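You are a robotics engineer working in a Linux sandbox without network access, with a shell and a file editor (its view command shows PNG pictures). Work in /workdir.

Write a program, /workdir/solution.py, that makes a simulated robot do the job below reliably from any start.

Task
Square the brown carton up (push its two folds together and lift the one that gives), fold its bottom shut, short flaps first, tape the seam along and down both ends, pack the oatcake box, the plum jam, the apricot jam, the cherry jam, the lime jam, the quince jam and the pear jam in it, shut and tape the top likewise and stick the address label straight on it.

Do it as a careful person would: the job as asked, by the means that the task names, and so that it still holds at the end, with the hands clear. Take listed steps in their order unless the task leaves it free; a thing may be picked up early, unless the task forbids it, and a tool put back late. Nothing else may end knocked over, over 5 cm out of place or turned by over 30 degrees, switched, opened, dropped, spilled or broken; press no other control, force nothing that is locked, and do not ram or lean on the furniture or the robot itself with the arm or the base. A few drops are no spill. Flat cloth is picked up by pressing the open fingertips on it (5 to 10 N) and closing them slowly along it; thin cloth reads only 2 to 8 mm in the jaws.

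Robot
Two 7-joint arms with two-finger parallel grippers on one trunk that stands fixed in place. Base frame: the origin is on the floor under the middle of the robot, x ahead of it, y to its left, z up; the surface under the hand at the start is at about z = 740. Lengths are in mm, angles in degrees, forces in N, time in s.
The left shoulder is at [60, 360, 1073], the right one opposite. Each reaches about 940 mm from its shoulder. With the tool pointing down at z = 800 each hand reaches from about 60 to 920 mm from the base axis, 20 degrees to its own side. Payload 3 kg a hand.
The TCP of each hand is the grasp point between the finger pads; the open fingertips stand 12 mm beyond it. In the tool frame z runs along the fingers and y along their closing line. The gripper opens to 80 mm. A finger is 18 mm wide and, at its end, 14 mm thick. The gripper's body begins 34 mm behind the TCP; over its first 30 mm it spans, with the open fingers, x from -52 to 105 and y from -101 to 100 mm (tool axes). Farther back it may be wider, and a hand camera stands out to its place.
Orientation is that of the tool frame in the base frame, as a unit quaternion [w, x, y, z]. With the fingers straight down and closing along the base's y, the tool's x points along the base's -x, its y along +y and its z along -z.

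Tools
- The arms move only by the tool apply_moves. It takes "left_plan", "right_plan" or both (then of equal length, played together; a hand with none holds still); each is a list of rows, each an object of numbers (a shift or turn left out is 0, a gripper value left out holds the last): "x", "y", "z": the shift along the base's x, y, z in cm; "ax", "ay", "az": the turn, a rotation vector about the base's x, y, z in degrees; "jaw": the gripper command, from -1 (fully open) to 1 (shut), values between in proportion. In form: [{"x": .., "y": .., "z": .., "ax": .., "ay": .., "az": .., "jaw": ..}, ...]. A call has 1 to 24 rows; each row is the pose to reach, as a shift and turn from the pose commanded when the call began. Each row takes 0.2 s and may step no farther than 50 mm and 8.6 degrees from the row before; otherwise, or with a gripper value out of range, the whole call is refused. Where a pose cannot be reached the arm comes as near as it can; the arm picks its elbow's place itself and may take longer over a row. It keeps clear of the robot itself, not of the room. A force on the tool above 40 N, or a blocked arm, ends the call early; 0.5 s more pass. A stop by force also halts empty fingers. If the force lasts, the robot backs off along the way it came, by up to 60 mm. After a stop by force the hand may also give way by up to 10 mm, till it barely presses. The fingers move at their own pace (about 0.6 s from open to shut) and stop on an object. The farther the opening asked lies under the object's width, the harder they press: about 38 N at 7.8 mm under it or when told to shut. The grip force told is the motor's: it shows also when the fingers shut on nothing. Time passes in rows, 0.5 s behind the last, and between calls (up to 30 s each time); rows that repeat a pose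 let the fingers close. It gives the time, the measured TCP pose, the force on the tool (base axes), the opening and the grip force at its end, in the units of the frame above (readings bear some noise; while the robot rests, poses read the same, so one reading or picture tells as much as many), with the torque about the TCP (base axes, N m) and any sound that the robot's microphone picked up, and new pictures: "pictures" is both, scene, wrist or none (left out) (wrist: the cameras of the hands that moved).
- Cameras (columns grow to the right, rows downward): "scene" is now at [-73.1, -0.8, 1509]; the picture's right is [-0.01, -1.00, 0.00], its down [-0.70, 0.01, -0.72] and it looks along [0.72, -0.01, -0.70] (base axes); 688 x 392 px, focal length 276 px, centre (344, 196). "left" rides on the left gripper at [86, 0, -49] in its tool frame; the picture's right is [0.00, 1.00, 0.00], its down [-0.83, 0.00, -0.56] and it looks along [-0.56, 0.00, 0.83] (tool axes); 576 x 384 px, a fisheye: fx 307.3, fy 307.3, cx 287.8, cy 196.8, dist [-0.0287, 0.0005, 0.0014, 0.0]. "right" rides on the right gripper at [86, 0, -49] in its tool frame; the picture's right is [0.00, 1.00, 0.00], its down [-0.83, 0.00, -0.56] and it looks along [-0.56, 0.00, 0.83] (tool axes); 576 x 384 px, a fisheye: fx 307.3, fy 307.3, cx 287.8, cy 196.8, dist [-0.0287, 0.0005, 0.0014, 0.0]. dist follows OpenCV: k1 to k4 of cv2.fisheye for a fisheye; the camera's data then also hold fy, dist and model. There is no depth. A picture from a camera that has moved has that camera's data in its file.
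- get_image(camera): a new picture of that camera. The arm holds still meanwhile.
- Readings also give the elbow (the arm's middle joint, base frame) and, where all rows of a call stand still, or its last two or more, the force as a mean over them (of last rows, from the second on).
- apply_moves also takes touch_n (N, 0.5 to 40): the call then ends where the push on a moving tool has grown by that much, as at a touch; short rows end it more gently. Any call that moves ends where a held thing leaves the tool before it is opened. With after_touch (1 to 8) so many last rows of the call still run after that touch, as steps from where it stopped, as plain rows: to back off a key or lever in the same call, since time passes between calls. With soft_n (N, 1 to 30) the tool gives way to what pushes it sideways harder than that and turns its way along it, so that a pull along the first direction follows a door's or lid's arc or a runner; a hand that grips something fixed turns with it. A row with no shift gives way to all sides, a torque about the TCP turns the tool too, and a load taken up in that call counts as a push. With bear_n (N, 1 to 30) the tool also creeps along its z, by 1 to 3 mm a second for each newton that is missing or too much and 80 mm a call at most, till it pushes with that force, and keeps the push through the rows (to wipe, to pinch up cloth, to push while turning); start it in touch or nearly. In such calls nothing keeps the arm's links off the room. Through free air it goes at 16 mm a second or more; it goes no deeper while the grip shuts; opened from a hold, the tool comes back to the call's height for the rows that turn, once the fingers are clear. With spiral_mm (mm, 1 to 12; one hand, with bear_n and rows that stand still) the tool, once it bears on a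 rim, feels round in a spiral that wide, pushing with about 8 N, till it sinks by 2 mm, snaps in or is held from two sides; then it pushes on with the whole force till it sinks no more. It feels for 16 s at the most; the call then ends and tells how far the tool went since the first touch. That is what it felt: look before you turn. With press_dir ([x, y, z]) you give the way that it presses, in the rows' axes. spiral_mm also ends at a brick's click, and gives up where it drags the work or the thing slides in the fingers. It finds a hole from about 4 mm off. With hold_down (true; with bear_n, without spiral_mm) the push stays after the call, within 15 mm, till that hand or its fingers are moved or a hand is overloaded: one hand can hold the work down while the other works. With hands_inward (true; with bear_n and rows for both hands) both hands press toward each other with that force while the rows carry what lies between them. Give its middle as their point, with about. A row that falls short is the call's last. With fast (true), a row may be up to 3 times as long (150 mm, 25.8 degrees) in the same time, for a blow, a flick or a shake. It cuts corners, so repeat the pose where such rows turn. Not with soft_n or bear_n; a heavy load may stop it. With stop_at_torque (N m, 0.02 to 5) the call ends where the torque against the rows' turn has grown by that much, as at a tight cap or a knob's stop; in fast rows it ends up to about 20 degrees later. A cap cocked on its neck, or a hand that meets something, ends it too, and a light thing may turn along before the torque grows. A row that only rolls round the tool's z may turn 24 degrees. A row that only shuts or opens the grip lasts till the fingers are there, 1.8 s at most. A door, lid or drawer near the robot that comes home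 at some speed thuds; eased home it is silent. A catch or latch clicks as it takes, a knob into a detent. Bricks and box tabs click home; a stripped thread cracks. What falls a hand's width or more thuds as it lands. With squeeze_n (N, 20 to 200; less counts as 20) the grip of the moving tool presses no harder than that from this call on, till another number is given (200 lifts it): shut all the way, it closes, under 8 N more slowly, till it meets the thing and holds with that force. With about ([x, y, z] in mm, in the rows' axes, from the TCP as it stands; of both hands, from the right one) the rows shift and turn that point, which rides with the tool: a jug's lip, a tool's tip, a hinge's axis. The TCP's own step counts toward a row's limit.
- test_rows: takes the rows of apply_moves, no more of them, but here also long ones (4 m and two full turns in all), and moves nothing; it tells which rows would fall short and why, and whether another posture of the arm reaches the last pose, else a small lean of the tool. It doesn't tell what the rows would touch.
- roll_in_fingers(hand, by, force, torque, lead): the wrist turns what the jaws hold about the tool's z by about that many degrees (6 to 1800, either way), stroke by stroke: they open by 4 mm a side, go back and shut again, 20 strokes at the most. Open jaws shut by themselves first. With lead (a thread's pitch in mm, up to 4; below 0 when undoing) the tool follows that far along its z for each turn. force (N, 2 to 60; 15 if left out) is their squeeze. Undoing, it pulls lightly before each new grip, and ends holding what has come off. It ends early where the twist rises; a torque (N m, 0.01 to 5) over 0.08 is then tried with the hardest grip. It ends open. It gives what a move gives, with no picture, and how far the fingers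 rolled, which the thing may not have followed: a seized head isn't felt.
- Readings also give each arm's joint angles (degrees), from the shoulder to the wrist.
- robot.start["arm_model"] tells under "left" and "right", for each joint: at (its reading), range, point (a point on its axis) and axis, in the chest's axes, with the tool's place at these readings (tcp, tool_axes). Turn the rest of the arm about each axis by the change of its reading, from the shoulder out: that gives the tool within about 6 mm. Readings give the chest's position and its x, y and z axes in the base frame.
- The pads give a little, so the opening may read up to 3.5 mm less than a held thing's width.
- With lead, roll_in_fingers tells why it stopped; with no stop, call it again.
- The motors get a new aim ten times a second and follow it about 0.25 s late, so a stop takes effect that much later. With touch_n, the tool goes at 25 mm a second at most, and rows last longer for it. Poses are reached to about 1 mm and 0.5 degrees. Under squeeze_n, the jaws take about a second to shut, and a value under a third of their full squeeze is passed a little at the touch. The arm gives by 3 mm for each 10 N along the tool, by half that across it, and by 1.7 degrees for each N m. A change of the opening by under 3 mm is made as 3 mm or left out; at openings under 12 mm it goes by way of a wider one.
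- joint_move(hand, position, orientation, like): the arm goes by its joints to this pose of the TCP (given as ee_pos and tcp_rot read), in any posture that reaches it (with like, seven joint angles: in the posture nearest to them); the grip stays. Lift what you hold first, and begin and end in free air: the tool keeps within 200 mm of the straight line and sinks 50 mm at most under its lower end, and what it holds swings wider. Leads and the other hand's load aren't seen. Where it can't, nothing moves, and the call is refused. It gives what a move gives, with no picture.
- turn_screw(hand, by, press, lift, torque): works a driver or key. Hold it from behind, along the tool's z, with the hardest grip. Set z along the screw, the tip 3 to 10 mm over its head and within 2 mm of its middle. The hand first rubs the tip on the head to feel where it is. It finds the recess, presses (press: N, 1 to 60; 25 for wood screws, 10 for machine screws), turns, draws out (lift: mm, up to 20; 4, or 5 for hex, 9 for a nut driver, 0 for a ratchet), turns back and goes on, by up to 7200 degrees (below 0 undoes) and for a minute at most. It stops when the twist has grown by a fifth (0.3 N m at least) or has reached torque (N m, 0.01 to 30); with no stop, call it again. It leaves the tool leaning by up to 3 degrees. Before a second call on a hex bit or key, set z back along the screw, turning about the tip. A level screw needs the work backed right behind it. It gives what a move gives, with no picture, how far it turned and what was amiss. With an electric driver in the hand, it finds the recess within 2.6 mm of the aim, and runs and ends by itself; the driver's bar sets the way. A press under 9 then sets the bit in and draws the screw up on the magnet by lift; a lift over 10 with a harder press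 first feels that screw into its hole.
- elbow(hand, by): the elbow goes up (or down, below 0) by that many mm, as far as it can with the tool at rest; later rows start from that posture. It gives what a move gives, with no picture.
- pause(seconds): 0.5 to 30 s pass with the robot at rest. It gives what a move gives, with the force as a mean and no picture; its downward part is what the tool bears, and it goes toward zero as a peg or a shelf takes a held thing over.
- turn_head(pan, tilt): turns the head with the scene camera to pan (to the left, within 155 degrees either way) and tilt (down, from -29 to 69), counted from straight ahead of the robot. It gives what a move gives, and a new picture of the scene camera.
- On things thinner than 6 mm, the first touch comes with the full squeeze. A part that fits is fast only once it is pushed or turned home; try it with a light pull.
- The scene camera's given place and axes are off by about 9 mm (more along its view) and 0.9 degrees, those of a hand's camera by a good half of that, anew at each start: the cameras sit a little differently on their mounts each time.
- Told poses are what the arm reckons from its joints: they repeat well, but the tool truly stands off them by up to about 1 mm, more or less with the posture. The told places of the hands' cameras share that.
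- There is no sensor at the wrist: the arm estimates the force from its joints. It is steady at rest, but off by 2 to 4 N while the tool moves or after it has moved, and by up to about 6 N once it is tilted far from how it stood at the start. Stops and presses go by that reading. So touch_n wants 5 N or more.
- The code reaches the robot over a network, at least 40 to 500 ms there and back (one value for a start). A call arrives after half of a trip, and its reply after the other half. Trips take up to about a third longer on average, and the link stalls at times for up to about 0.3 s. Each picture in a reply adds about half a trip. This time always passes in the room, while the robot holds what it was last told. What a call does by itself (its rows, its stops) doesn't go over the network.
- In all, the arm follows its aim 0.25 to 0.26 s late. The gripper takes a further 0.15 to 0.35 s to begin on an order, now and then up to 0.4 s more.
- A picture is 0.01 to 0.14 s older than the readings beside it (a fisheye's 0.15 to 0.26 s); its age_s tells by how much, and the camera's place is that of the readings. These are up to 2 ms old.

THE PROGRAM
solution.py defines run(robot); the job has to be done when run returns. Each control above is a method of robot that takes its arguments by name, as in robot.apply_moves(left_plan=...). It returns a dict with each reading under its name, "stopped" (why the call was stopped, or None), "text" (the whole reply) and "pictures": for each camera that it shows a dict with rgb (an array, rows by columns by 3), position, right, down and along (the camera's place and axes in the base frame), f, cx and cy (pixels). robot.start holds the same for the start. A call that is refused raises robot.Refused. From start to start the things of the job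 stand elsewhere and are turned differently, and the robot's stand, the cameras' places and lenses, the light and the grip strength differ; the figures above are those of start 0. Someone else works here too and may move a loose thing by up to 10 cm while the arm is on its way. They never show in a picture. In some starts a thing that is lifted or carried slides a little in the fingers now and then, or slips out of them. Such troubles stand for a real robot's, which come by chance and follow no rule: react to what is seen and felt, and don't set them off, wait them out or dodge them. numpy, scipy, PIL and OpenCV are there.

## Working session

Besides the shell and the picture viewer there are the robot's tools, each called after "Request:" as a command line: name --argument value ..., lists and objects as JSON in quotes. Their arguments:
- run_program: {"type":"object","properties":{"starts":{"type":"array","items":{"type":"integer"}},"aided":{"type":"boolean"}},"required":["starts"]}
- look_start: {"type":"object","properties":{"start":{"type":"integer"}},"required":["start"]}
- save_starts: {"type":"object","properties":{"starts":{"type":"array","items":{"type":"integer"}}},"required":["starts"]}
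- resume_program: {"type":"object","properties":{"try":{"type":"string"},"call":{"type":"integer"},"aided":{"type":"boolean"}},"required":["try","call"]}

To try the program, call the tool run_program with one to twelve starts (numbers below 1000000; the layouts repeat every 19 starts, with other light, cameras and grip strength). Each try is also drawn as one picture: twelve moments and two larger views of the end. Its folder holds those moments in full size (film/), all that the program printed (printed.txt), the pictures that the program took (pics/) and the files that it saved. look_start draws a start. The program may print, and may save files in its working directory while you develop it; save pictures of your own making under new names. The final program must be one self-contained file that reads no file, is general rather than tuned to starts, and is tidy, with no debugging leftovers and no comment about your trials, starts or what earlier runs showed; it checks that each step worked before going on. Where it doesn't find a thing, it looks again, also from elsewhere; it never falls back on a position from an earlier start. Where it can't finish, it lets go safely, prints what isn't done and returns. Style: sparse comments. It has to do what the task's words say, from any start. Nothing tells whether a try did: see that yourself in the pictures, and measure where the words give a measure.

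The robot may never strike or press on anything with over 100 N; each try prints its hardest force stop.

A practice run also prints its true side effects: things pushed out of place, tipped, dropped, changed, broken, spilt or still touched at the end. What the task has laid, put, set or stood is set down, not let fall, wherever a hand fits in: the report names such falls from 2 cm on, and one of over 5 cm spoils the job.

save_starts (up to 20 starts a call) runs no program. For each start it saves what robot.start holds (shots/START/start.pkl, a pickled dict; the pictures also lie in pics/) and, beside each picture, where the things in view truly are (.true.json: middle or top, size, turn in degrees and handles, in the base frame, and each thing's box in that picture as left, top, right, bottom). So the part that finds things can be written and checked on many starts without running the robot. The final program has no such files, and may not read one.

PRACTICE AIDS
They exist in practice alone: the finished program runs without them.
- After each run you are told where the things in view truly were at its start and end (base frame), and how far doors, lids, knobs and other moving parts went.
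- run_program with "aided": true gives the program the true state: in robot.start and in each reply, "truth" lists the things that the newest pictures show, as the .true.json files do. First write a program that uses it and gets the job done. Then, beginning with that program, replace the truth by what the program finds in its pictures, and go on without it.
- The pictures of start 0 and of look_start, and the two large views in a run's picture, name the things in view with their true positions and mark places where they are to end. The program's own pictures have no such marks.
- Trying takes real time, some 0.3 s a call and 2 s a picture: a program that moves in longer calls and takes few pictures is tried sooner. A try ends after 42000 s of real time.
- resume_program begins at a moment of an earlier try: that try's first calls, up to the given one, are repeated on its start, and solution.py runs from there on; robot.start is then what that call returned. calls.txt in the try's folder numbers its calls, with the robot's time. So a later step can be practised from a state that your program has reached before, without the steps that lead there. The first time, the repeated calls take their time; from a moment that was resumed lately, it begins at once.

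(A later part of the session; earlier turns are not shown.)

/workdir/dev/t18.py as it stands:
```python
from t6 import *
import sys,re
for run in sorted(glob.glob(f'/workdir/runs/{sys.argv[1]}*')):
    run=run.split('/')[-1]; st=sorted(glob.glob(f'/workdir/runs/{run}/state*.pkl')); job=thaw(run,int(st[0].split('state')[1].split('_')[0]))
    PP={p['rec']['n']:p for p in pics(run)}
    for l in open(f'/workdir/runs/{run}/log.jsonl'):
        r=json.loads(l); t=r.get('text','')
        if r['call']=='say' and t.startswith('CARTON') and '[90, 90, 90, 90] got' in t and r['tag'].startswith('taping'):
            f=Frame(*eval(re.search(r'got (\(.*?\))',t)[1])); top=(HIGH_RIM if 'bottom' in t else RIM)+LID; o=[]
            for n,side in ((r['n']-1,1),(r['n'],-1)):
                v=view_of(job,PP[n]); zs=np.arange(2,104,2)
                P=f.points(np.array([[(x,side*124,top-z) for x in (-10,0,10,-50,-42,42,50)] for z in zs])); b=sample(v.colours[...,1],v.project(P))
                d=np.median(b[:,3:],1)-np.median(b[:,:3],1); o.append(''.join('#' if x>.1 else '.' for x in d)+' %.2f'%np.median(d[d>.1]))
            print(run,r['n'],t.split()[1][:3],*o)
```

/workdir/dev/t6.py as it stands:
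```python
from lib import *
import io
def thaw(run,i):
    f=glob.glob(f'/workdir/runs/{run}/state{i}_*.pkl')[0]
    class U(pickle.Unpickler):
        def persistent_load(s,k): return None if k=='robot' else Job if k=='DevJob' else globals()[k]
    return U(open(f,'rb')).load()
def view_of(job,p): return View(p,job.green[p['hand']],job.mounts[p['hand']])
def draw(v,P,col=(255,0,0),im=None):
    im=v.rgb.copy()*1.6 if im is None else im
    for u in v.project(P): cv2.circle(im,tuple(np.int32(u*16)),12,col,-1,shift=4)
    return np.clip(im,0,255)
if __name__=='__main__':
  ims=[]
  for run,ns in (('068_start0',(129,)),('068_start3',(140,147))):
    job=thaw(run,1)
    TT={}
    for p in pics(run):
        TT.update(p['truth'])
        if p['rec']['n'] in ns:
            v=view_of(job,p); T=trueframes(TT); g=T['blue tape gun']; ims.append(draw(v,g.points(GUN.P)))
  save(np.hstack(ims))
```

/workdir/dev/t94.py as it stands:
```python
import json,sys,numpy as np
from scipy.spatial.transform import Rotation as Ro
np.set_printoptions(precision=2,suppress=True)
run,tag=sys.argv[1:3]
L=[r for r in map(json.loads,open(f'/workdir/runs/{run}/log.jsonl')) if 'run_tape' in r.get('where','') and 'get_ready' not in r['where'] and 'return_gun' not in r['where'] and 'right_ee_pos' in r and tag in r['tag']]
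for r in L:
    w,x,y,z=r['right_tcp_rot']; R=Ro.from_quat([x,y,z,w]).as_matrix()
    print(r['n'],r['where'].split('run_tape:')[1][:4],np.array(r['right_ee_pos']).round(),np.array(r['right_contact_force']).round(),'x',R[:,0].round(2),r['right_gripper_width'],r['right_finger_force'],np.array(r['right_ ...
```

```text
truly, at the start (base frame, mm): brown carton middle [720.0, 170.0, 742.0], turned -90.0 degrees; oatcake box middle [715.0, 450.0, 770.0], turned -6.0 degrees; brown carton inside top [675.0, 170.0, 828.0], turned -90.0 degrees; plum jam middle [703.0, 516.0, 772.0], turned -88.0 degrees; apricot jam middle [584.0, 451.0, 772.0], turned 3.0 degrees; cherry jam middle [720.0, 356.0, 772.0], turned -169.0 degrees; lime jam middle [598.0, -366.0, 772.0], turned -56.0 degrees; quince jam middle [588.0, -277.0, 772.0], turned -41.0 degrees; pear jam middle [690.0, -187.0, 772.0], turned -75.0 degrees; address label middle [845.0, 395.0, 815.0], turned -90.0 degrees; brown carton back bottom flap middle [626.0, 0.0, 752.0], turned to 0.0 degrees (shut 90.0, open 0.0); brown carton left bottom flap middle [630.0, 205.0, 749.0], turned to 0.0 degrees (shut 90.0, open 0.0); brown carton front bottom flap middle [626.0, 170.0, 742.0], turned to 0.0 degrees (shut 90.0, open 0.0); brown carton left wall middle [720.0, 205.0, 749.0], turned to 2.0 degrees (shut 90.0, open 0.0); brown carton back wall middle [720.0, 0.0, 752.0], turned to 178.0 degrees (shut 90.0, open 0.0); label feeder middle [871.0, 395.0, 777.0], turned -90.0 degrees
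truly, at the end (base frame, mm): brown carton middle [596.0, -21.0, 958.0], turned -100.0 degrees; oatcake box middle [715.0, 450.0, 770.0], turned -6.0 degrees; plum jam middle [703.0, 516.0, 772.0], turned -88.0 degrees; apricot jam middle [584.0, 451.0, 772.0], turned 3.0 degrees; cherry jam middle [586.0, 569.0, 772.0], turned -169.0 degrees; quince jam middle [617.0, -392.0, 772.0], turned -42.0 degrees; pear jam middle [557.0, -393.0, 772.0], turned -75.0 degrees; brown carton left wall middle [662.0, 91.0, 885.0], turned to 89.9 degrees (shut 90.0, open 0.0); brown carton right wall middle [619.0, -149.0, 885.0], turned to 89.9 degrees (shut 90.0, open 0.0); brown carton right top flap middle [544.0, -136.0, 837.0], turned to -0.0 degrees (shut 90.0, open 0.0); brown carton left top flap middle [587.0, 104.0, 837.0], turned to -0.0 degrees (shut 90.0, open 0.0); brown carton front top flap middle [517.0, -7.0, 909.0], turned to 0.3 degrees (shut 90.0, open 0.0); brown carton back wall middle [686.0, -37.0, 811.0], turned to 90.1 degrees (shut 90.0, open 0.0); brown carton back top flap middle [607.0, -23.0, 763.0], turned to 2.1 degrees (shut 90.0, open 0.0); blue tape gun middle [832.0, -270.0, 769.0], turned 10.0 degrees; label feeder middle [871.0, 395.0, 777.0], turned -90.0 degrees
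truly, parts that move: brown carton back bottom flap turns from 90 (shut) to 0 (open) degrees: 0 at the start, 0 to 90.2 on the way, 90.2 at the end; brown carton left bottom flap turns from 90 (shut) to 0 (open) degrees: 0 at the start, 0 to 101.8 on the way, 89.9 at the end; brown carton front bottom flap turns from 90 (shut) to 0 (open) degrees: 0 at the start, 0 to 90.3 on the way, 90.2 at the end; brown carton left wall turns from 90 (shut) to 0 (open) degrees: 2 at the start, 2 to 135 on the way, 89.9 at the end; brown carton back wall turns from 90 (shut) to 0 (open) degrees: 178 at the start, 45 to 178 on the way, 90.1 at the end; brown carton left top flap turns from 90 (shut) to 0 (open) degrees: 0 at the start, 0 to 0 on the way, -0 at the end; brown carton right bottom flap turns from 90 (shut) to 0 (open) degrees: -0 at the start, -0 to 100.7 on the way, 89.9 at the end; brown carton right wall turns from 90 (shut) to 0 (open) degrees: 2 at the start, 2 to 135 on the way, 89.9 at the end
FAIL 6 turning it over 235 <lambda>:1926>tumble:1726>play:239>send:253>check_stop:265 Stopped('stopped in row 17 (right hand): the arm was blocked (forearm on something outside)')

start 126: the program ran to its end; ended at 1133 s after 513 calls; force stops 0; side effects: none; picture: runs/116_start126/film.png
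truly, at the start (base frame, mm): oatcake box middle [806.0, 414.0, 770.0], turned 142.0 degrees; brown carton inside top [675.0, 70.0, 828.0], turned -90.0 degrees; plum jam middle [901.0, 144.0, 772.0], turned -10.0 degrees; apricot jam middle [560.0, 375.0, 772.0], turned -144.0 degrees; cherry jam middle [750.0, 246.0, 772.0], turned -175.0 degrees; lime jam middle [560.0, -296.0, 772.0], turned 59.0 degrees; quince jam middle [558.0, -387.0, 772.0], turned 37.0 degrees; pear jam middle [690.0, -287.0, 772.0], turned -75.0 degrees; address label middle [845.0, 295.0, 815.0], turned -90.0 degrees; brown carton back bottom flap middle [626.0, -100.0, 752.0], turned to 0.0 degrees (shut 90.0, open 0.0); brown carton right bottom flap middle [630.0, -135.0, 745.0], turned to -0.0 degrees (shut 90.0, open 0.0); brown carton back wall middle [720.0, -100.0, 752.0], turned to 178.0 degrees (shut 90.0, open 0.0); brown carton front bottom flap middle [626.0, 70.0, 742.0], turned to 0.0 degrees (shut 90.0, open 0.0); brown carton left bottom flap middle [630.0, 105.0, 749.0], turned to 0.0 degrees (shut 90.0, open 0.0); brown carton back top flap middle [814.0, -100.0, 752.0], turned to 0.0 degrees (shut 90.0, open 0.0); brown carton left wall middle [720.0, 105.0, 749.0], turned to 2.0 degrees (shut 90.0, open 0.0)
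truly, at the end (base frame, mm): brown carton middle [705.0, -42.0, 792.0], turned -100.0 degrees; address label middle [664.0, -38.0, 845.0], turned 171.0 degrees; brown carton right top flap middle [606.0, -104.0, 839.0], turned to 89.9 degrees (shut 90.0, open 0.0); brown carton right wall middle [598.0, -147.0, 792.0], turned to 89.9 degrees (shut 90.0, open 0.0); brown carton left top flap middle [633.0, 51.0, 839.0], turned to 89.9 degrees (shut 90.0, open 0.0); brown carton left wall middle [640.0, 93.0, 792.0], turned to 89.9 degrees (shut 90.0, open 0.0); brown carton back top flap middle [576.0, -19.0, 843.0], turned to 90.1 degrees (shut 90.0, open 0.0); brown carton front top flap middle [662.0, -34.0, 843.0], turned to 90.1 degrees (shut 90.0, open 0.0); brown carton back wall middle [534.0, -12.0, 792.0], turned to 90.1 degrees (shut 90.0, open 0.0); blue tape gun middle [833.0, -370.0, 769.0], turned 10.0 degrees; label feeder middle [871.0, 295.0, 777.0], turned -90.0 degrees
truly, parts that move: brown carton back bottom flap turns from 90 (shut) to 0 (open) degrees: 0 at the start, 0 to 90.2 on the way, 90 at the end; brown carton right bottom flap turns from 90 (shut) to 0 (open) degrees: -0 at the start, -0 to 100.9 on the way, 89.8 at the end; brown carton back wall turns from 90 (shut) to 0 (open) degrees: 178 at the start, 45.1 to 178 on the way, 90.1 at the end; brown carton front bottom flap turns from 90 (shut) to 0 (open) degrees: 0 at the start, 0 to 90.3 on the way, 90 at the end; brown carton left bottom flap turns from 90 (shut) to 0 (open) degrees: 0 at the start, 0 to 101.5 on the way, 89.7 at the end; brown carton back top flap turns from 90 (shut) to 0 (open) degrees: 0 at the start, -38.4 to 90.3 on the way, 90.1 at the end; brown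 carton left wall turns from 90 (shut) to 0 (open) degrees: 2 at the start, 2 to 134.9 on the way, 89.9 at the end; brown carton left top flap turns from 90 (shut) to 0 (open) degrees: 0 at the start, -110.6 to 101.7 on the way, 89.9 at the end
done 513 1199

start 127: the program ran to its end; ended at 2 s after 3 calls; force stops 0; side effects: none; picture: runs/116_start127/film.png
truly, at the start (base frame, mm): brown carton middle [665.0, 173.0, 742.0], turned -67.0 degrees; oatcake box middle [619.0, 498.0, 770.0], turned 0.0 degrees; brown carton inside top [624.0, 156.0, 828.0], turned -67.0 degrees; plum jam middle [716.0, 401.0, 772.0], turned -44.0 degrees; apricot jam middle [744.0, 552.0, 772.0], turned -98.0 degrees; cherry jam middle [951.0, 234.0, 772.0], turned -174.0 degrees; lime jam middle [592.0, -159.0, 772.0], turned 46.0 degrees; quince jam middle [584.0, -284.0, 772.0], turned 21.0 degrees; pear jam middle [756.0, -166.0, 772.0], turned -54.0 degrees; address label middle [877.0, 376.0, 815.0], turned -98.0 degrees; brown carton left bottom flap middle [568.0, 171.0, 749.0], turned to 0.0 degrees (shut 90.0, open 0.0); brown carton front bottom flap middle [578.0, 137.0, 742.0], turned to 0.0 degrees (shut 90.0, open 0.0); brown carton left wall middle [651.0, 206.0, 749.0], turned to 2.0 degrees (shut 90.0, open 0.0); brown carton back bottom flap middle [644.0, -20.0, 752.0], turned to 0.0 degrees (shut 90.0, open 0.0); brown carton left top flap middle [734.0, 240.0, 749.0], turned to 0.0 degrees (shut 90.0, open 0.0); brown carton right bottom flap middle [661.0, -51.0, 745.0], turned to -0.0 degrees (shut 90.0, open 0.0)
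truly, at the end (base frame, mm): oatcake box middle [619.0, 498.0, 770.0], turned 0.0 degrees; brown carton inside top [624.0, 156.0, 828.0], turned -67.0 degrees; plum jam middle [716.0, 401.0, 772.0], turned -44.0 degrees; apricot jam middle [744.0, 552.0, 772.0], turned -98.0 degrees; cherry jam middle [951.0, 234.0, 772.0], turned -174.0 degrees; lime jam middle [592.0, -159.0, 772.0], turned 46.0 degrees; quince jam middle [584.0, -284.0, 772.0], turned 21.0 degrees; pear jam middle [756.0, -166.0, 772.0], turned -54.0 degrees; address label middle [877.0, 376.0, 815.0], turned -98.0 degrees; brown carton left bottom flap middle [568.0, 171.0, 749.0], turned to 0.0 degrees (shut 90.0, open 0.0); brown carton left wall middle [651.0, 206.0, 749.0], turned to 2.0 degrees (shut 90.0, open 0.0); brown carton front bottom flap middle [578.0, 137.0, 742.0], turned to 0.0 degrees (shut 90.0, open 0.0); brown carton left top flap middle [734.0, 240.0, 749.0], turned to 0.0 degrees (shut 90.0, open 0.0); brown carton back bottom flap middle [644.0, -20.0, 752.0], turned to 0.0 degrees (shut 90.0, open 0.0); brown carton front top flap middle [751.0, 209.0, 742.0], turned to 0.0 degrees (shut 90.0, open 0.0); brown carton right bottom flap middle [661.0, -51.0, 745.0], turned to -0.0 degrees (shut 90.0, open 0.0)
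truly, parts that move: brown carton left bottom flap turns from 90 (shut) to 0 (open) degrees: 0 at the start, 0 to 0 on the way, 0 at the end; brown carton front bottom flap turns from 90 (shut) to 0 (open) degrees: 0 at the start, 0 to 0 on the way, 0 at the end; brown carton left wall turns from 90 (shut) to 0 (open) degrees: 2 at the start, 2 to 2 on the way, 2 at the end; brown carton back bottom flap turns from 90 (shut) to 0 (open) degrees: 0 at the start, 0 to 0 on the way, 0 at the end; brown carton left top flap turns from 90 (shut) to 0 (open) degrees: 0 at the start, 0 to 0 on the way, 0 at the end; brown carton right bottom flap turns from 90 (shut) to 0 (open) degrees: -0 at the start, -0 to -0 on the way, -0 at the end; brown carton front top flap turns from 90 (shut) to 0 (open) degrees: 0 at the start, 0 to 0 on the way, 0 at the end
FAIL 0 looking round 1 survey:1274>travel:783>set_out:798>require:31 Trouble('no safe way for the arm')

start 130: the program ran to its end; ended at 1139 s after 517 calls; force stops 0; side effects: none; picture: runs/116_start130/film.png
truly, at the start (base frame, mm): oatcake box middle [676.0, 333.0, 770.0], turned -53.0 degrees; brown carton inside top [675.0, 70.0, 828.0], turned -90.0 degrees; plum jam middle [680.0, 443.0, 772.0], turned 55.0 degrees; apricot jam middle [567.0, 257.0, 772.0], turned 54.0 degrees; cherry jam middle [910.0, 162.0, 772.0], turned 176.0 degrees; lime jam middle [558.0, -276.0, 772.0], turned -160.0 degrees; quince jam middle [556.0, -380.0, 772.0], turned -180.0 degrees; pear jam middle [618.0, -466.0, 772.0], turned 157.0 degrees; address label middle [845.0, 295.0, 815.0], turned -90.0 degrees; brown carton back bottom flap middle [626.0, -100.0, 752.0], turned to 0.0 degrees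 (shut 90.0, open 0.0); brown carton left bottom flap middle [630.0, 105.0, 749.0], turned to 0.0 degrees (shut 90.0, open 0.0); brown carton back wall middle [720.0, -100.0, 752.0], turned to 178.0 degrees (shut 90.0, open 0.0); brown carton front bottom flap middle [626.0, 70.0, 742.0], turned to 0.0 degrees (shut 90.0, open 0.0); brown carton left wall middle [720.0, 105.0, 749.0], turned to 2.0 degrees (shut 90.0, open 0.0); brown carton back top flap middle [814.0, -100.0, 752.0], turned to 0.0 degrees (shut 90.0, open 0.0); brown carton left top flap middle [810.0, 105.0, 749.0], turned to 0.0 degrees (shut 90.0, open 0.0)
truly, at the end (base frame, mm): brown carton middle [706.0, -44.0, 792.0], turned -100.0 degrees; address label middle [665.0, -35.0, 845.0], turned 170.0 degrees; brown carton right top flap middle [607.0, -106.0, 839.0], turned to 89.9 degrees (shut 90.0, open 0.0); brown carton right wall middle [600.0, -149.0, 792.0], turned to 89.9 degrees (shut 90.0, open 0.0); brown carton left top flap middle [634.0, 49.0, 839.0], turned to 89.9 degrees (shut 90.0, open 0.0); brown carton left wall middle [641.0, 91.0, 792.0], turned to 89.9 degrees (shut 90.0, open 0.0); brown carton back top flap middle [578.0, -22.0, 843.0], turned to 90.2 degrees (shut 90.0, open 0.0); brown carton front top flap middle [664.0, -36.0, 843.0], turned to 90.1 degrees (shut 90.0, open 0.0); brown carton back wall middle [535.0, -14.0, 792.0], turned to 90.1 degrees (shut 90.0, open 0.0); blue tape gun middle [831.0, -370.0, 769.0], turned 11.0 degrees; label feeder middle [871.0, 295.0, 777.0], turned -90.0 degrees
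truly, parts that move: brown carton back bottom flap turns from 90 (shut) to 0 (open) degrees: 0 at the start, 0 to 90.3 on the way, 90 at the end; brown carton left bottom flap turns from 90 (shut) to 0 (open) degrees: 0 at the start, 0 to 101.7 on the way, 89.7 at the end; brown carton back wall turns from 90 (shut) to 0 (open) degrees: 178 at the start, 45 to 178 on the way, 90.1 at the end; brown carton front bottom flap turns from 90 (shut) to 0 (open) degrees: 0 at the start, 0 to 90.3 on the way, 90 at the end; brown carton left wall turns from 90 (shut) to 0 (open) degrees: 2 at the start, 2 to 135 on the way, 89.9 at the end; brown carton back top flap turns from 90 (shut) to 0 (open) degrees: 0 at the start, -40.2 to 90.3 on the way, 90.2 at the end; brown carton left top flap turns from 90 (shut) to 0 (open) degrees: 0 at the start, -112 to 101.7 on the way, 89.9 at the end; brown carton right bottom flap turns from 90 (shut) to 0 (open) degrees: -0 at the start, -0 to 100.4 on the way, 89.8 at the end
done 517 1212

start 129: the program ran to its end; ended at 1332 s after 538 calls; force stops 0; side effects: none; picture: runs/116_start129/film.png
truly, at the start (base frame, mm): oatcake box middle [783.0, 423.0, 770.0], turned 158.0 degrees; brown carton inside top [652.0, 97.0, 828.0], turned -78.0 degrees; plum jam middle [661.0, 293.0, 772.0], turned 42.0 degrees; apricot jam middle [663.0, 401.0, 772.0], turned 167.0 degrees; cherry jam middle [781.0, 303.0, 772.0], turned -119.0 degrees; lime jam middle [650.0, -226.0, 772.0], turned 106.0 degrees; quince jam middle [674.0, -336.0, 772.0], turned 67.0 degrees; pear jam middle [736.0, -227.0, 772.0], turned -77.0 degrees; address label middle [941.0, 284.0, 815.0], turned -77.0 degrees; brown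 carton back bottom flap middle [638.0, -79.0, 752.0], turned to 0.0 degrees (shut 90.0, open 0.0); brown carton back wall middle [730.0, -60.0, 752.0], turned to 178.0 degrees (shut 90.0, open 0.0); brown carton left bottom flap middle [600.0, 122.0, 749.0], turned to 0.0 degrees (shut 90.0, open 0.0); brown carton front bottom flap middle [603.0, 87.0, 742.0], turned to 0.0 degrees (shut 90.0, open 0.0); brown carton left wall middle [688.0, 140.0, 749.0], turned to 2.0 degrees (shut 90.0, open 0.0); brown carton back top flap middle [822.0, -41.0, 752.0], turned to 0.0 degrees (shut 90.0, open 0.0); brown carton left top flap middle [776.0, 159.0, 749.0], turned to 0.0 degrees (shut 90.0, open 0.0)
truly, at the end (base frame, mm): brown carton middle [759.0, -75.0, 792.0], turned -100.0 degrees; address label middle [717.0, -70.0, 845.0], turned 170.0 degrees; brown carton right top flap middle [660.0, -138.0, 839.0], turned to 89.9 degrees (shut 90.0, open 0.0); brown carton right wall middle [652.0, -180.0, 792.0], turned to 89.9 degrees (shut 90.0, open 0.0); brown carton back top flap middle [631.0, -53.0, 843.0], turned to 90.1 degrees (shut 90.0, open 0.0); brown carton front top flap middle [717.0, -68.0, 843.0], turned to 90.2 degrees (shut 90.0, open 0.0); brown carton back wall middle [588.0, -45.0, 792.0], turned to 90.1 degrees (shut 90.0, open 0.0); brown carton left top flap middle [687.0, 17.0, 839.0], turned to 89.9 degrees (shut 90.0, open 0.0); brown carton left wall middle [695.0, 60.0, 792.0], turned to 89.9 degrees (shut 90.0, open 0.0); blue tape gun middle [902.0, -331.0, 769.0], turned 9.0 degrees; label feeder middle [966.0, 290.0, 777.0], turned -77.0 degrees
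truly, parts that move: brown carton back bottom flap turns from 90 (shut) to 0 (open) degrees: 0 at the start, 0 to 90.2 on the way, 90 at the end; brown carton back wall turns from 90 (shut) to 0 (open) degrees: 178 at the start, 45 to 178 on the way, 90.1 at the end; brown carton left bottom flap turns from 90 (shut) to 0 (open) degrees: 0 at the start, 0 to 101.5 on the way, 89.7 at the end; brown carton front bottom flap turns from 90 (shut) to 0 (open) degrees: 0 at the start, 0 to 90.2 on the way, 90 at the end; brown carton left wall turns from 90 (shut) to 0 (open) degrees: 2 at the start, 2 to 135 on the way, 89.9 at the end; brown carton back top flap turns from 90 (shut) to 0 (open) degrees: 0 at the start, -38.9 to 90.3 on the way, 90.1 at the end; brown carton left top flap turns from 90 (shut) to 0 (open) degrees: 0 at the start, -111.4 to 101.4 on the way, 89.9 at the end; brown carton front top flap turns from 90 (shut) to 0 (open) degrees: 0 at the start, -41.9 to 90.2 on the way, 90.2 at the end
done 538 1373

start 114: the program ran to its end; ended at 455 s after 212 calls; force stops 0; side effects: parcel gun is still touched; picture: runs/116_start114/film.png
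truly, at the start (base frame, mm): brown carton middle [720.0, 70.0, 742.0], turned -90.0 degrees; oatcake box middle [719.0, 250.0, 770.0], turned 57.0 degrees; brown carton inside top [675.0, 70.0, 828.0], turned -90.0 degrees; plum jam middle [765.0, 368.0, 772.0], turned 77.0 degrees; apricot jam middle [563.0, 234.0, 772.0], turned 22.0 degrees; cherry jam middle [625.0, 432.0, 772.0], turned -41.0 degrees; lime jam middle [599.0, -341.0, 772.0], turned 100.0 degrees; quince jam middle [593.0, -466.0, 772.0], turned -20.0 degrees; pear jam middle [690.0, -287.0, 772.0], turned -75.0 degrees; address label middle [845.0, 295.0, 815.0], turned -90.0 degrees; brown carton back bottom flap middle [626.0, -100.0, 752.0], turned to 0.0 degrees (shut 90.0, open 0.0); brown carton back wall middle [720.0, -100.0, 752.0], turned to 178.0 degrees (shut 90.0, open 0.0); brown carton left bottom flap middle [630.0, 105.0, 749.0], turned to 0.0 degrees (shut 90.0, open 0.0); label feeder middle [871.0, 295.0, 777.0], turned -90.0 degrees; brown carton left wall middle [720.0, 105.0, 749.0], turned to 2.0 degrees (shut 90.0, open 0.0); brown carton front bottom flap middle [626.0, 70.0, 742.0], turned to 0.0 degrees (shut 90.0, open 0.0)
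truly, at the end (base frame, mm): brown carton middle [535.0, -10.0, 876.0], turned -103.0 degrees; oatcake box middle [744.0, 457.0, 770.0], turned -1.0 degrees; brown carton inside top [620.0, -29.0, 921.0], turned -103.0 degrees; plum jam middle [765.0, 368.0, 772.0], turned 77.0 degrees; apricot jam middle [683.0, 361.0, 772.0], turned 21.0 degrees; cherry jam middle [625.0, 432.0, 772.0], turned -41.0 degrees; lime jam middle [568.0, -384.0, 772.0], turned 70.0 degrees; quince jam middle [593.0, -466.0, 772.0], turned -20.0 degrees; pear jam middle [688.0, -506.0, 772.0], turned -76.0 degrees; address label middle [845.0, 295.0, 815.0], turned -90.0 degrees; blue tape gun middle [833.0, -370.0, 869.0], turned 10.0 degrees; brown carton right bottom flap middle [602.0, -106.0, 923.0], turned to 89.8 degrees (shut 90.0, open 0.0); mug middle [1142.0, -490.0, 787.0], turned -120.0 degrees; brown carton back bottom flap middle [662.0, -38.0, 927.0], turned to 90.1 degrees (shut 90.0, open 0.0); brown carton front bottom flap middle [577.0, -19.0, 927.0], turned to 90.1 degrees (shut 90.0, open 0.0)
truly, parts that move: brown carton back bottom flap turns from 90 (shut) to 0 (open) degrees: 0 at the start, 0 to 90.1 on the way, 90.1 at the end; brown carton back wall turns from 90 (shut) to 0 (open) degrees: 178 at the start, 45.2 to 178 on the way, 90.1 at the end; brown carton left bottom flap turns from 90 (shut) to 0 (open) degrees: 0 at the start, 0 to 101.5 on the way, 89.8 at the end; brown carton left wall turns from 90 (shut) to 0 (open) degrees: 2 at the start, 2 to 134.8 on the way, 89.9 at the end; brown carton front bottom flap turns from 90 (shut) to 0 (open) degrees: 0 at the start, 0 to 90.2 on the way, 90.1 at the end; brown carton right bottom flap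 turns from 90 (shut) to 0 (open) degrees: -0 at the start, -0 to 100.6 on the way, 89.8 at the end; brown carton left top flap turns from 90 (shut) to 0 (open) degrees: 0 at the start, 0 to 0 on the way, -0 at the end; brown carton front top flap turns from 90 (shut) to 0 (open) degrees: 0 at the start, 0 to 0 on the way, 0 at the end
FAIL 5 taping the bottom 210 <lambda>:1925>tape:1760>run_tape:1815>return_gun:1621>handle:1489>errand:1619>put_on_table:1459 Trouble('no place for the tape gun')

start 115: the program ran to its end; ended at 1296 s after 530 calls; force stops 0; side effects: none; picture: runs/116_start115/film.png
truly, at the start (base frame, mm): brown carton middle [706.0, 50.0, 742.0], turned -90.0 degrees; oatcake box middle [757.0, 382.0, 770.0], turned -108.0 degrees; brown carton inside top [661.0, 50.0, 828.0], turned -90.0 degrees; plum jam middle [760.0, 281.0, 772.0], turned -65.0 degrees; apricot jam middle [591.0, 350.0, 772.0], turned -82.0 degrees; cherry jam middle [689.0, 275.0, 772.0], turned 2.0 degrees; lime jam middle [620.0, -370.0, 772.0], turned -77.0 degrees; quince jam middle [569.0, -447.0, 772.0], turned 28.0 degrees; pear jam middle [690.0, -287.0, 772.0], turned -75.0 degrees; address label middle [845.0, 295.0, 815.0], turned -90.0 degrees; brown carton back bottom flap middle [611.0, -119.0, 752.0], turned to 0.0 degrees (shut 90.0, open 0.0); brown carton back wall middle [705.0, -120.0, 752.0], turned to 178.0 degrees (shut 90.0, open 0.0); brown carton back top flap middle [799.0, -120.0, 752.0], turned to 0.0 degrees (shut 90.0, open 0.0); brown carton left bottom flap middle [616.0, 86.0, 749.0], turned to 0.0 degrees (shut 90.0, open 0.0); brown carton front bottom flap middle [612.0, 50.0, 742.0], turned to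 0.0 degrees (shut 90.0, open 0.0); blue tape gun middle [834.0, -371.0, 769.0], turned 10.0 degrees
truly, at the end (base frame, mm): brown carton middle [703.0, -42.0, 792.0], turned -100.0 degrees; address label middle [663.0, -34.0, 845.0], turned 170.0 degrees; brown carton right top flap middle [604.0, -104.0, 839.0], turned to 89.9 degrees (shut 90.0, open 0.0); brown carton right wall middle [596.0, -146.0, 792.0], turned to 89.9 degrees (shut 90.0, open 0.0); brown carton left top flap middle [632.0, 51.0, 839.0], turned to 89.9 degrees (shut 90.0, open 0.0); brown carton left wall middle [639.0, 94.0, 792.0], turned to 89.9 degrees (shut 90.0, open 0.0); brown carton front top flap middle [661.0, -34.0, 843.0], turned to 90.2 degrees (shut 90.0, open 0.0); brown carton back top flap middle [575.0, -19.0, 843.0], turned to 90.2 degrees (shut 90.0, open 0.0); brown carton back wall middle [532.0, -11.0, 792.0], turned to 90.1 degrees (shut 90.0, open 0.0); blue tape gun middle [833.0, -371.0, 769.0], turned 11.0 degrees; label feeder middle [870.0, 295.0, 777.0], turned -90.0 degrees
truly, parts that move: brown carton back bottom flap turns from 90 (shut) to 0 (open) degrees: 0 at the start, 0 to 90.2 on the way, 90 at the end; brown carton back wall turns from 90 (shut) to 0 (open) degrees: 178 at the start, 45 to 178 on the way, 90.1 at the end; brown carton back top flap turns from 90 (shut) to 0 (open) degrees: 0 at the start, -40 to 90.3 on the way, 90.2 at the end; brown carton left bottom flap turns from 90 (shut) to 0 (open) degrees: 0 at the start, 0 to 102 on the way, 89.7 at the end; brown carton front bottom flap turns from 90 (shut) to 0 (open) degrees: 0 at the start, 0 to 90.3 on the way, 90 at the end; brown carton left wall turns from 90 (shut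) to 0 (open) degrees: 2 at the start, 2 to 135 on the way, 89.9 at the end; brown carton left top flap turns from 90 (shut) to 0 (open) degrees: 0 at the start, -111.4 to 101.6 on the way, 89.9 at the end; brown carton right bottom flap turns from 90 (shut) to 0 (open) degrees: -0 at the start, -0 to 100.7 on the way, 89.8 at the end
done 530 1350

start 116: the program ran to its end; ended at 1399 s after 539 calls; force stops 0; side effects: none; picture: runs/116_start116/film.png
truly, at the start (base frame, mm): brown carton middle [720.0, 70.0, 742.0], turned -90.0 degrees; oatcake box middle [702.0, 441.0, 770.0], turned 43.0 degrees; brown carton inside top [675.0, 70.0, 828.0], turned -90.0 degrees; plum jam middle [598.0, 283.0, 772.0], turned 46.0 degrees; apricot jam middle [742.0, 327.0, 772.0], turned -59.0 degrees; cherry jam middle [753.0, 247.0, 772.0], turned 27.0 degrees; lime jam middle [595.0, -256.0, 772.0], turned 14.0 degrees; quince jam middle [587.0, -429.0, 772.0], turned 86.0 degrees; pear jam middle [690.0, -287.0, 772.0], turned -75.0 degrees; address label middle [845.0, 295.0, 815.0], turned -90.0 degrees; brown carton back bottom flap middle [626.0, -100.0, 752.0], turned to 0.0 degrees (shut 90.0, open 0.0); brown carton back wall middle [720.0, -100.0, 752.0], turned to 178.0 degrees (shut 90.0, open 0.0); brown carton left bottom flap middle [630.0, 105.0, 749.0], turned to 0.0 degrees (shut 90.0, open 0.0); label feeder middle [871.0, 295.0, 777.0], turned -90.0 degrees; brown carton left wall middle [720.0, 105.0, 749.0], turned to 2.0 degrees (shut 90.0, open 0.0); brown carton front bottom flap middle [626.0, 70.0, 742.0], turned to 0.0 degrees (shut 90.0, open 0.0)
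truly, at the end (base frame, mm): brown carton middle [703.0, -39.0, 792.0], turned -100.0 degrees; address label middle [660.0, -32.0, 845.0], turned 170.0 degrees; brown carton right top flap middle [604.0, -102.0, 839.0], turned to 89.9 degrees (shut 90.0, open 0.0); brown carton right wall middle [597.0, -145.0, 792.0], turned to 89.8 degrees (shut 90.0, open 0.0); brown carton left top flap middle [631.0, 53.0, 839.0], turned to 89.9 degrees (shut 90.0, open 0.0); brown carton left wall middle [638.0, 95.0, 792.0], turned to 89.8 degrees (shut 90.0, open 0.0); brown carton back top flap middle [574.0, -17.0, 843.0], turned to 90.1 degrees (shut 90.0, open 0.0); brown carton front top flap middle [660.0, -32.0, 843.0], turned to 90.1 degrees (shut 90.0, open 0.0); brown carton back wall middle [532.0, -10.0, 792.0], turned to 90.2 degrees (shut 90.0, open 0.0); label feeder middle [871.0, 295.0, 777.0], turned -90.0 degrees; blue tape gun middle [834.0, -368.0, 769.0], turned 10.0 degrees
truly, parts that move: brown carton back bottom flap turns from 90 (shut) to 0 (open) degrees: 0 at the start, 0 to 90.3 on the way, 90 at the end; brown carton back wall turns from 90 (shut) to 0 (open) degrees: 178 at the start, 45.2 to 178 on the way, 90.2 at the end; brown carton left bottom flap turns from 90 (shut) to 0 (open) degrees: 0 at the start, 0 to 101.9 on the way, 89.7 at the end; brown carton left wall turns from 90 (shut) to 0 (open) degrees: 2 at the start, 2 to 134.8 on the way, 89.8 at the end; brown carton front bottom flap turns from 90 (shut) to 0 (open) degrees: 0 at the start, 0 to 90.3 on the way, 90 at the end; brown carton back top flap turns from 90 (shut) to 0 (open) degrees: 0 at the start, -38.2 to 90.2 on the way, 90.1 at the end; brown carton right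 bottom flap turns from 90 (shut) to 0 (open) degrees: -0 at the start, -0 to 100.9 on the way, 89.8 at the end; brown carton right wall turns from 90 (shut) to 0 (open) degrees: 2 at the start, 2 to 134.8 on the way, 89.8 at the end
done 539 1388

start 117: the program ran to its end; ended at 1169 s after 507 calls; force stops 0; side effects: none; picture: runs/116_start117/film.png
truly, at the start (base frame, mm): brown carton middle [689.0, 77.0, 742.0], turned -90.0 degrees; oatcake box middle [792.0, 326.0, 770.0], turned 31.0 degrees; brown carton inside top [644.0, 77.0, 828.0], turned -90.0 degrees; plum jam middle [791.0, 431.0, 772.0], turned -152.0 degrees; apricot jam middle [599.0, 344.0, 772.0], turned -104.0 degrees; cherry jam middle [680.0, 261.0, 772.0], turned 135.0 degrees; lime jam middle [598.0, -289.0, 772.0], turned -91.0 degrees; quince jam middle [630.0, -396.0, 772.0], turned -7.0 degrees; pear jam middle [684.0, -254.0, 772.0], turned -79.0 degrees; address label middle [940.0, 268.0, 815.0], turned -81.0 degrees; brown carton back bottom flap middle [595.0, -93.0, 752.0], turned to 0.0 degrees (shut 90.0, open 0.0); brown carton back wall middle [689.0, -93.0, 752.0], turned to 178.0 degrees (shut 90.0, open 0.0); brown carton left bottom flap middle [598.0, 112.0, 749.0], turned to 0.0 degrees (shut 90.0, open 0.0); brown carton front bottom flap middle [595.0, 77.0, 742.0], turned to 0.0 degrees (shut 90.0, open 0.0); brown carton left wall middle [688.0, 112.0, 749.0], turned to 2.0 degrees (shut 90.0, open 0.0); brown carton back top flap middle [783.0, -92.0, 752.0], turned to 0.0 degrees (shut 90.0, open 0.0)
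truly, at the end (base frame, mm): brown carton middle [708.0, -45.0, 792.0], turned -100.0 degrees; address label middle [667.0, -42.0, 845.0], turned 171.0 degrees; brown carton right top flap middle [608.0, -107.0, 839.0], turned to 89.9 degrees (shut 90.0, open 0.0); brown carton right wall middle [600.0, -149.0, 792.0], turned to 89.8 degrees (shut 90.0, open 0.0); brown carton left top flap middle [636.0, 48.0, 839.0], turned to 89.9 degrees (shut 90.0, open 0.0); brown carton left wall middle [644.0, 90.0, 792.0], turned to 89.8 degrees (shut 90.0, open 0.0); brown carton front top flap middle [665.0, -37.0, 843.0], turned to 90.2 degrees (shut 90.0, open 0.0); brown carton back top flap middle [579.0, -22.0, 843.0], turned to 90.2 degrees (shut 90.0, open 0.0); brown carton back wall middle [537.0, -14.0, 792.0], turned to 90.2 degrees (shut 90.0, open 0.0); blue tape gun middle [857.0, -356.0, 769.0], turned 0.0 degrees
truly, parts that move: brown carton back bottom flap turns from 90 (shut) to 0 (open) degrees: 0 at the start, 0 to 90.2 on the way, 90 at the end; brown carton back wall turns from 90 (shut) to 0 (open) degrees: 178 at the start, 45.1 to 178 on the way, 90.2 at the end; brown carton left bottom flap turns from 90 (shut) to 0 (open) degrees: 0 at the start, 0 to 101.6 on the way, 89.7 at the end; brown carton front bottom flap turns from 90 (shut) to 0 (open) degrees: 0 at the start, 0 to 90.3 on the way, 90 at the end; brown carton left wall turns from 90 (shut) to 0 (open) degrees: 2 at the start, 2 to 134.9 on the way, 89.8 at the end; brown carton back top flap turns from 90 (shut) to 0 (open) degrees: 0 at the start, -39.9 to 90.3 on the way, 90.2 at the end; brown carton left top flap turns from 90 (shut) to 0 (open) degrees: 0 at the start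, -112 to 101.7 on the way, 89.9 at the end; brown carton right bottom flap turns from 90 (shut) to 0 (open) degrees: -0 at the start, -0 to 100.9 on the way, 89.8 at the end
done 507 1240
```

```bash
cd /workdir/dev; python3 t94.py 116_start125 bottom; python3 t18.py 116_start125; python3 lg.py 116_start125 'CARTON|THINGS' | tail -8
```

```text
256 1791 [ 646. -292. 1163.] [-1. -2. -4.] x [-0.16 -0.29  0.95] 22.1 20.7 [  43.  -12.  -32.  140. -154.   52.   -8.] 
257 1791 [ 645. -292. 1163.] [-2. -1. -4.] x [-0.16 -0.29  0.95] 22.1 21.0 [  43.  -12.  -32.  140. -154.   52.   -8.] 
258 1792 [ 645. -292. 1163.] [-2. -1. -4.] x [-0.16 -0.29  0.95] 22.1 20.6 [  43.  -12.  -32.  140. -154.   52.   -8.] 
259 1793 [ 645. -292. 1164.] [-2. -1. -4.] x [-0.16 -0.29  0.95] 22.1 21.0 [  43.  -12.  -32.  140. -154.   52.   -8.] 
260 1795 [ 646. -293. 1039.] [-1. -2. -4.] x [-0.16 -0.29  0.95] 22.1 21.4 [  43.    5.  -30.  144. -156.   66.    8.] 
261 1797 [ 650. -260. 1038.] [-2. -7. -3.] x [-0.16 -0.27  0.95] 22.1 21.0 [  45.    7.  -28.  141. -151.   66.    5.] 
262 1798 [ 648. -275. 1094.] [-2. -1. -4.] x [-0.16 -0.37  0.91] 22.1 20.9 [  43.   -3.  -28.  142. -152.   60.    4.] 
263 1798 [ 655. -211. 1117.] [-2. -2. -2.] x [-0.14 -0.17  0.98] 22.1 20.9 [  45.   -1.  -24.  137. -146.   59.  -13.] heard: rip
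264 1799 [ 655. -211. 1117.] [-2. -4.  1.] x [-0.14 -0.17  0.98] 22.1 20.7 [  45.   -1.  -24.  137. -146.   59.  -13.] 
265 1799 [ 656. -211. 1116.] [-2. -4.  4.] x [-0.14 -0.17  0.97] 22.1 21.2 [  45.   -1.  -24.  137. -146.   59.  -13.] 
266 1801 [ 667. -121. 1119.] [-2. -4.  5.] x [-0.14 -0.14  0.98] 22.1 20.4 [  48.    7.  -19.  128. -135.   60.  -20.] heard: rip, rip, rip
267 1802 [ 667. -121. 1119.] [-2. -4.  5.] x [-0.14 -0.14  0.98] 22.1 20.8 [  48.    7.  -19.  128. -135.   60.  -20.] 
268 1803 [ 667. -121. 1119.] [-2. -3.  5.] x [-0.14 -0.14  0.98] 22.1 21.4 [  48.    7.  -19.  128. -135.   60.  -20.] 
269 1804 [ 684.   11. 1127.] [-1. -5.  9.] x [-0.08  0.33  0.94] 22.1 20.6 [  57.   19.  -20.  110. -125.   57.  -54.] heard: rip, rip
270 1804 [ 699.  142. 1110.] [-2. -3.  3.] x [-0.05  0.58  0.82] 22.3 20.9 [  60.   36.  -17.   87. -113.   54.  -80.] heard: rip, rip
271 1804 [ 710.  225. 1042.] [-2. -3. -1.] x [-0.    0.92  0.4 ] 22.3 21.2 [  58.   54.  -15.   65. -105.   52. -118.] 
272 1805 [ 710.  225. 1043.] [-2. -2. -2.] x [-0.01  0.92  0.4 ] 22.3 20.9 [  58.   54.  -15.   65. -105.   52. -118.] 
273 1806 [ 710.  225. 1043.] [-2. -3. -2.] x [-0.01  0.92  0.4 ] 22.2 21.3 [  58.   54.  -15.   65. -105.   52. -118.] 
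274 1807 [ 710.  225. 1043.] [-2. -3. -2.] x [-0.01  0.92  0.4 ] 22.2 21.0 [  58.   54.  -15.   65. -105.   52. -118.] 
275 1808 [ 711.  240. 1014.] [-1.  3. -3.] x [-0.01  0.91  0.42] 23.1 21.7 [  58.   60.  -14.   59. -104.   53. -118.] heard: rip
276 1809 [711. 238. 976.] [-1.  1. -2.] x [-0.01  0.91  0.42] 23.2 21.2 [  58.   64.  -14.   58. -104.   53. -115.] heard: rip
277 1810 [ 711.  230. 1023.] [-2. -3. -4.] x [-0.04  0.71  0.7 ] 23.8 20.8 [  59.   58.  -15.   62. -105.   55.  -95.] 
278 1811 [ 711.  230. 1022.] [-2. -2. -4.] x [-0.04  0.71  0.7 ] 23.8 21.2 [  59.   58.  -15.   61. -105.   55.  -96.] 
279 1813 [ 711.  230. 1022.] [-2. -3. -4.] x [-0.04  0.71  0.7 ] 23.8 21.4 [  59.   58.  -15.   61. -105.   55.  -96.] 
280 1814 [ 661. -162. 1233.] [-1. -2. -4.] x [-0.1   0.19  0.98] 22.1 20.5 [  51.   -8.  -26.  127. -138.   48.  -49.] heard: snap
334 1791 [ 646. -292. 1164.] [-1. -1. -4.] x [-0.16 -0.28  0.95] 22.1 20.5 [  41.  -12.  -30.  140. -154.   52.   -8.] 
335 1791 [ 645. -292. 1164.] [-1. -2. -4.] x [-0.16 -0.28  0.95] 22.1 20.9 [  41.  -12.  -29.  140. -154.   52.   -8.] 
336 1792 [ 645. -292. 1164.] [-1. -2. -3.] x [-0.16 -0.28  0.95] 22.1 21.1 [  41.  -12.  -29.  140. -154.   52.   -8.] 
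337 1793 [ 645. -292. 1164.] [-1. -2. -3.] x [-0.16 -0.28  0.95] 22.1 20.9 [  41.  -12.  -29.  140. -154.   52.   -8.] 
338 1795 [ 645. -293. 1038.] [-3. -3. -3.] x [-0.16 -0.28  0.95] 22.1 21.0 [  41.    5.  -28.  144. -156.   66.    7.] 
339 1797 [ 650. -259. 1038.] [-2. -6. -3.] x [-0.16 -0.27  0.95] 22.6 21.4 [  43.    7.  -26.  141. -151.   67.    4.] 
340 1798 [ 648. -274. 1095.] [-2. -2. -2.] x [-0.17 -0.37  0.91] 22.1 21.1 [  40.   -2.  -26.  142. -152.   60.    4.] 
341 1798 [ 656. -210. 1117.] [-1. -3.  0.] x [-0.15 -0.17  0.97] 22.1 20.7 [  43.   -1.  -22.  137. -146.   59.  -13.] 
342 1799 [ 655. -211. 1117.] [-2. -4.  2.] x [-0.15 -0.17  0.97] 22.1 20.8 [  43.   -1.  -22.  137. -146.   59.  -13.] 
343 1799 [ 656. -210. 1117.] [-2. -5.  4.] x [-0.15 -0.17  0.97] 22.1 21.4 [  43.   -1.  -22.  137. -146.   59.  -13.] 
344 1801 [ 666. -121. 1119.] [-3. -5.  6.] x [-0.14 -0.14  0.98] 22.2 20.5 [  46.    7.  -16.  128. -135.   61.  -20.] heard: rip
345 1802 [ 666. -121. 1119.] [-3. -5.  6.] x [-0.14 -0.14  0.98] 22.2 21.2 [  46.    7.  -16.  128. -135.   61.  -20.] 
346 1803 [ 667. -120. 1119.] [-3. -4.  4.] x [-0.14 -0.14  0.98] 22.2 20.8 [  46.    7.  -16.  128. -135.   61.  -20.] 
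347 1804 [ 684.   11. 1127.] [-1. -5.  9.] x [-0.09  0.34  0.94] 22.1 20.8 [  56.   19.  -19.  110. -125.   58.  -55.] heard: rip, rip
348 1804 [ 700.  142. 1110.] [-3. -3.  5.] x [-0.05  0.58  0.81] 22.3 20.8 [  57.   36.  -14.   87. -114.   56.  -80.] heard: rip, rip
349 1804 [ 710.  226. 1043.] [-1. -2.  1.] x [-0.01  0.92  0.4 ] 22.2 20.7 [  57.   54.  -12.   65. -107.   53. -118.] 
350 1805 [ 710.  226. 1043.] [-2. -1.  0.] x [-0.01  0.92  0.4 ] 22.2 20.8 [  57.   54.  -12.   65. -107.   53. -118.] 
351 1806 [ 710.  226. 1043.] [-1. -1.  0.] x [-0.01  0.92  0.4 ] 22.2 20.8 [  57.   54.  -12.   65. -107.   53. -118.] 
352 1807 [ 710.  226. 1043.] [-1. -1.  0.] x [-0.01  0.92  0.4 ] 22.2 21.0 [  57.   54.  -12.   65. -107.   53. -118.] 
353 1808 [ 711.  241. 1015.] [-0.  3. -2.] x [-0.01  0.91  0.41] 22.3 21.6 [  56.   60.  -12.   59. -106.   53. -118.] heard: rip
354 1809 [711. 238. 975.] [ 0.  1. -3.] x [-0.01  0.91  0.41] 22.8 21.2 [  57.   63.  -12.   58. -106.   54. -115.] heard: rip
355 1810 [ 710.  231. 1023.] [-1. -3. -3.] x [-0.04  0.71  0.7 ] 23.2 20.8 [  57.   58.  -12.   61. -107.   56.  -96.] 
356 1811 [ 711.  231. 1022.] [-1. -2. -4.] x [-0.04  0.71  0.7 ] 23.2 21.4 [  57.   58.  -12.   61. -107.   56.  -96.] 
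357 1813 [ 710.  231. 1023.] [-2. -2. -4.] x [-0.04  0.71  0.7 ] 23.2 20.7 [  57.   58.  -12.   61. -107.   56.  -96.] 
358 1814 [ 662. -161. 1233.] [-2. -1. -4.] x [-0.1   0.19  0.98] 22.1 21.4 [  49.   -8.  -24.  127. -138.   48.  -49.] heard: snap
116_start125 304 bot ##############################..................... 0.59 ................................................... nan
116_start125 382 bot #############################...................... 0.57 ................................................... nan
20 THINGS [('oatca', 666, 417, -14), ('label', 932, 382, 7), ('tape ', 913, -326, 22), ('flat ', 709, 104, -2), ('quinc', 646, -322, 0), ('plum ', 776, 540, 0), ('lime ', 652, -211, 0), ('cherr', 788, 362, 0), ('apric', 663, 530, 0), ('pear ', 734, -206, 0)] table 580 85 0.0 600.0
121 CARTON lying 2 guess (671.2, -32.0, 0.0) [85] got (668.3, -36.0, -0.1) [82] 0.67 true (668.5, -36.0, -0.2) [81] [81.3]
145 CARTON bottom 2 guess (672.0, -40.0, -7.0) [0, 0, 0, 0] got (673.4, -40.9, -7.0) [0, 0, 0, 0] 0.75 true (672.5, -40.5, -7.3) [0, 0, 0, 0] [90.3]
153 CARTON bottom 2 guess (673.4, -40.9, -7.0) [50, 50, 0, 0] got (673.7, -41.7, -6.8) [50, 48, 0, 0] 0.74 true (673.0, -41.0, -7.1) [50, 50, 0, 0] [89.6]
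167 CARTON bottom 2 guess (673.7, -41.7, -6.8) [85, 85, 33, 33] got (675.3, -41.2, -7.6) [84, 85, 32, 34] 0.78 true (675.0, -40.5, -7.6) [86, 86, 32, 32] [89.9]
176 CARTON bottom 2 guess (675.3, -41.2, -7.6) [87, 87, 44, 44] got (676.5, -43.4, -7.1) [86, 86, 44, 44] 0.79 true (676.0, -41.0, -7.5) [87, 87, 44, 44] [89.9]
304 CARTON bottom 2 guess (676.5, -43.4, -7.1) [90, 90, 90, 90] got (676.6, -42.6, -7.1) [70, 96, 90, 90] 0.71 true (676.0, -42.0, -7.5) [90, 90, 90, 90] [89.9]
382 CARTON bottom 2 guess (676.6, -42.6, -7.1) [90, 90, 90, 90] got (665.2, -44.9, -11.1) [90, 68, 90, 90] 0.73 true (664.5, -45.5, -11.1) [90, 90, 90, 90] [89.9]
numpy/_core/fromnumeric.py:3860: RuntimeWarning: Mean of empty slice.
  return _methods._mean(a, axis=axis, dtype=dtype,
numpy/_core/_methods.py:144: RuntimeWarning: invalid value encountered in divide
  ret = ret.dtype.type(ret / rcount)
```

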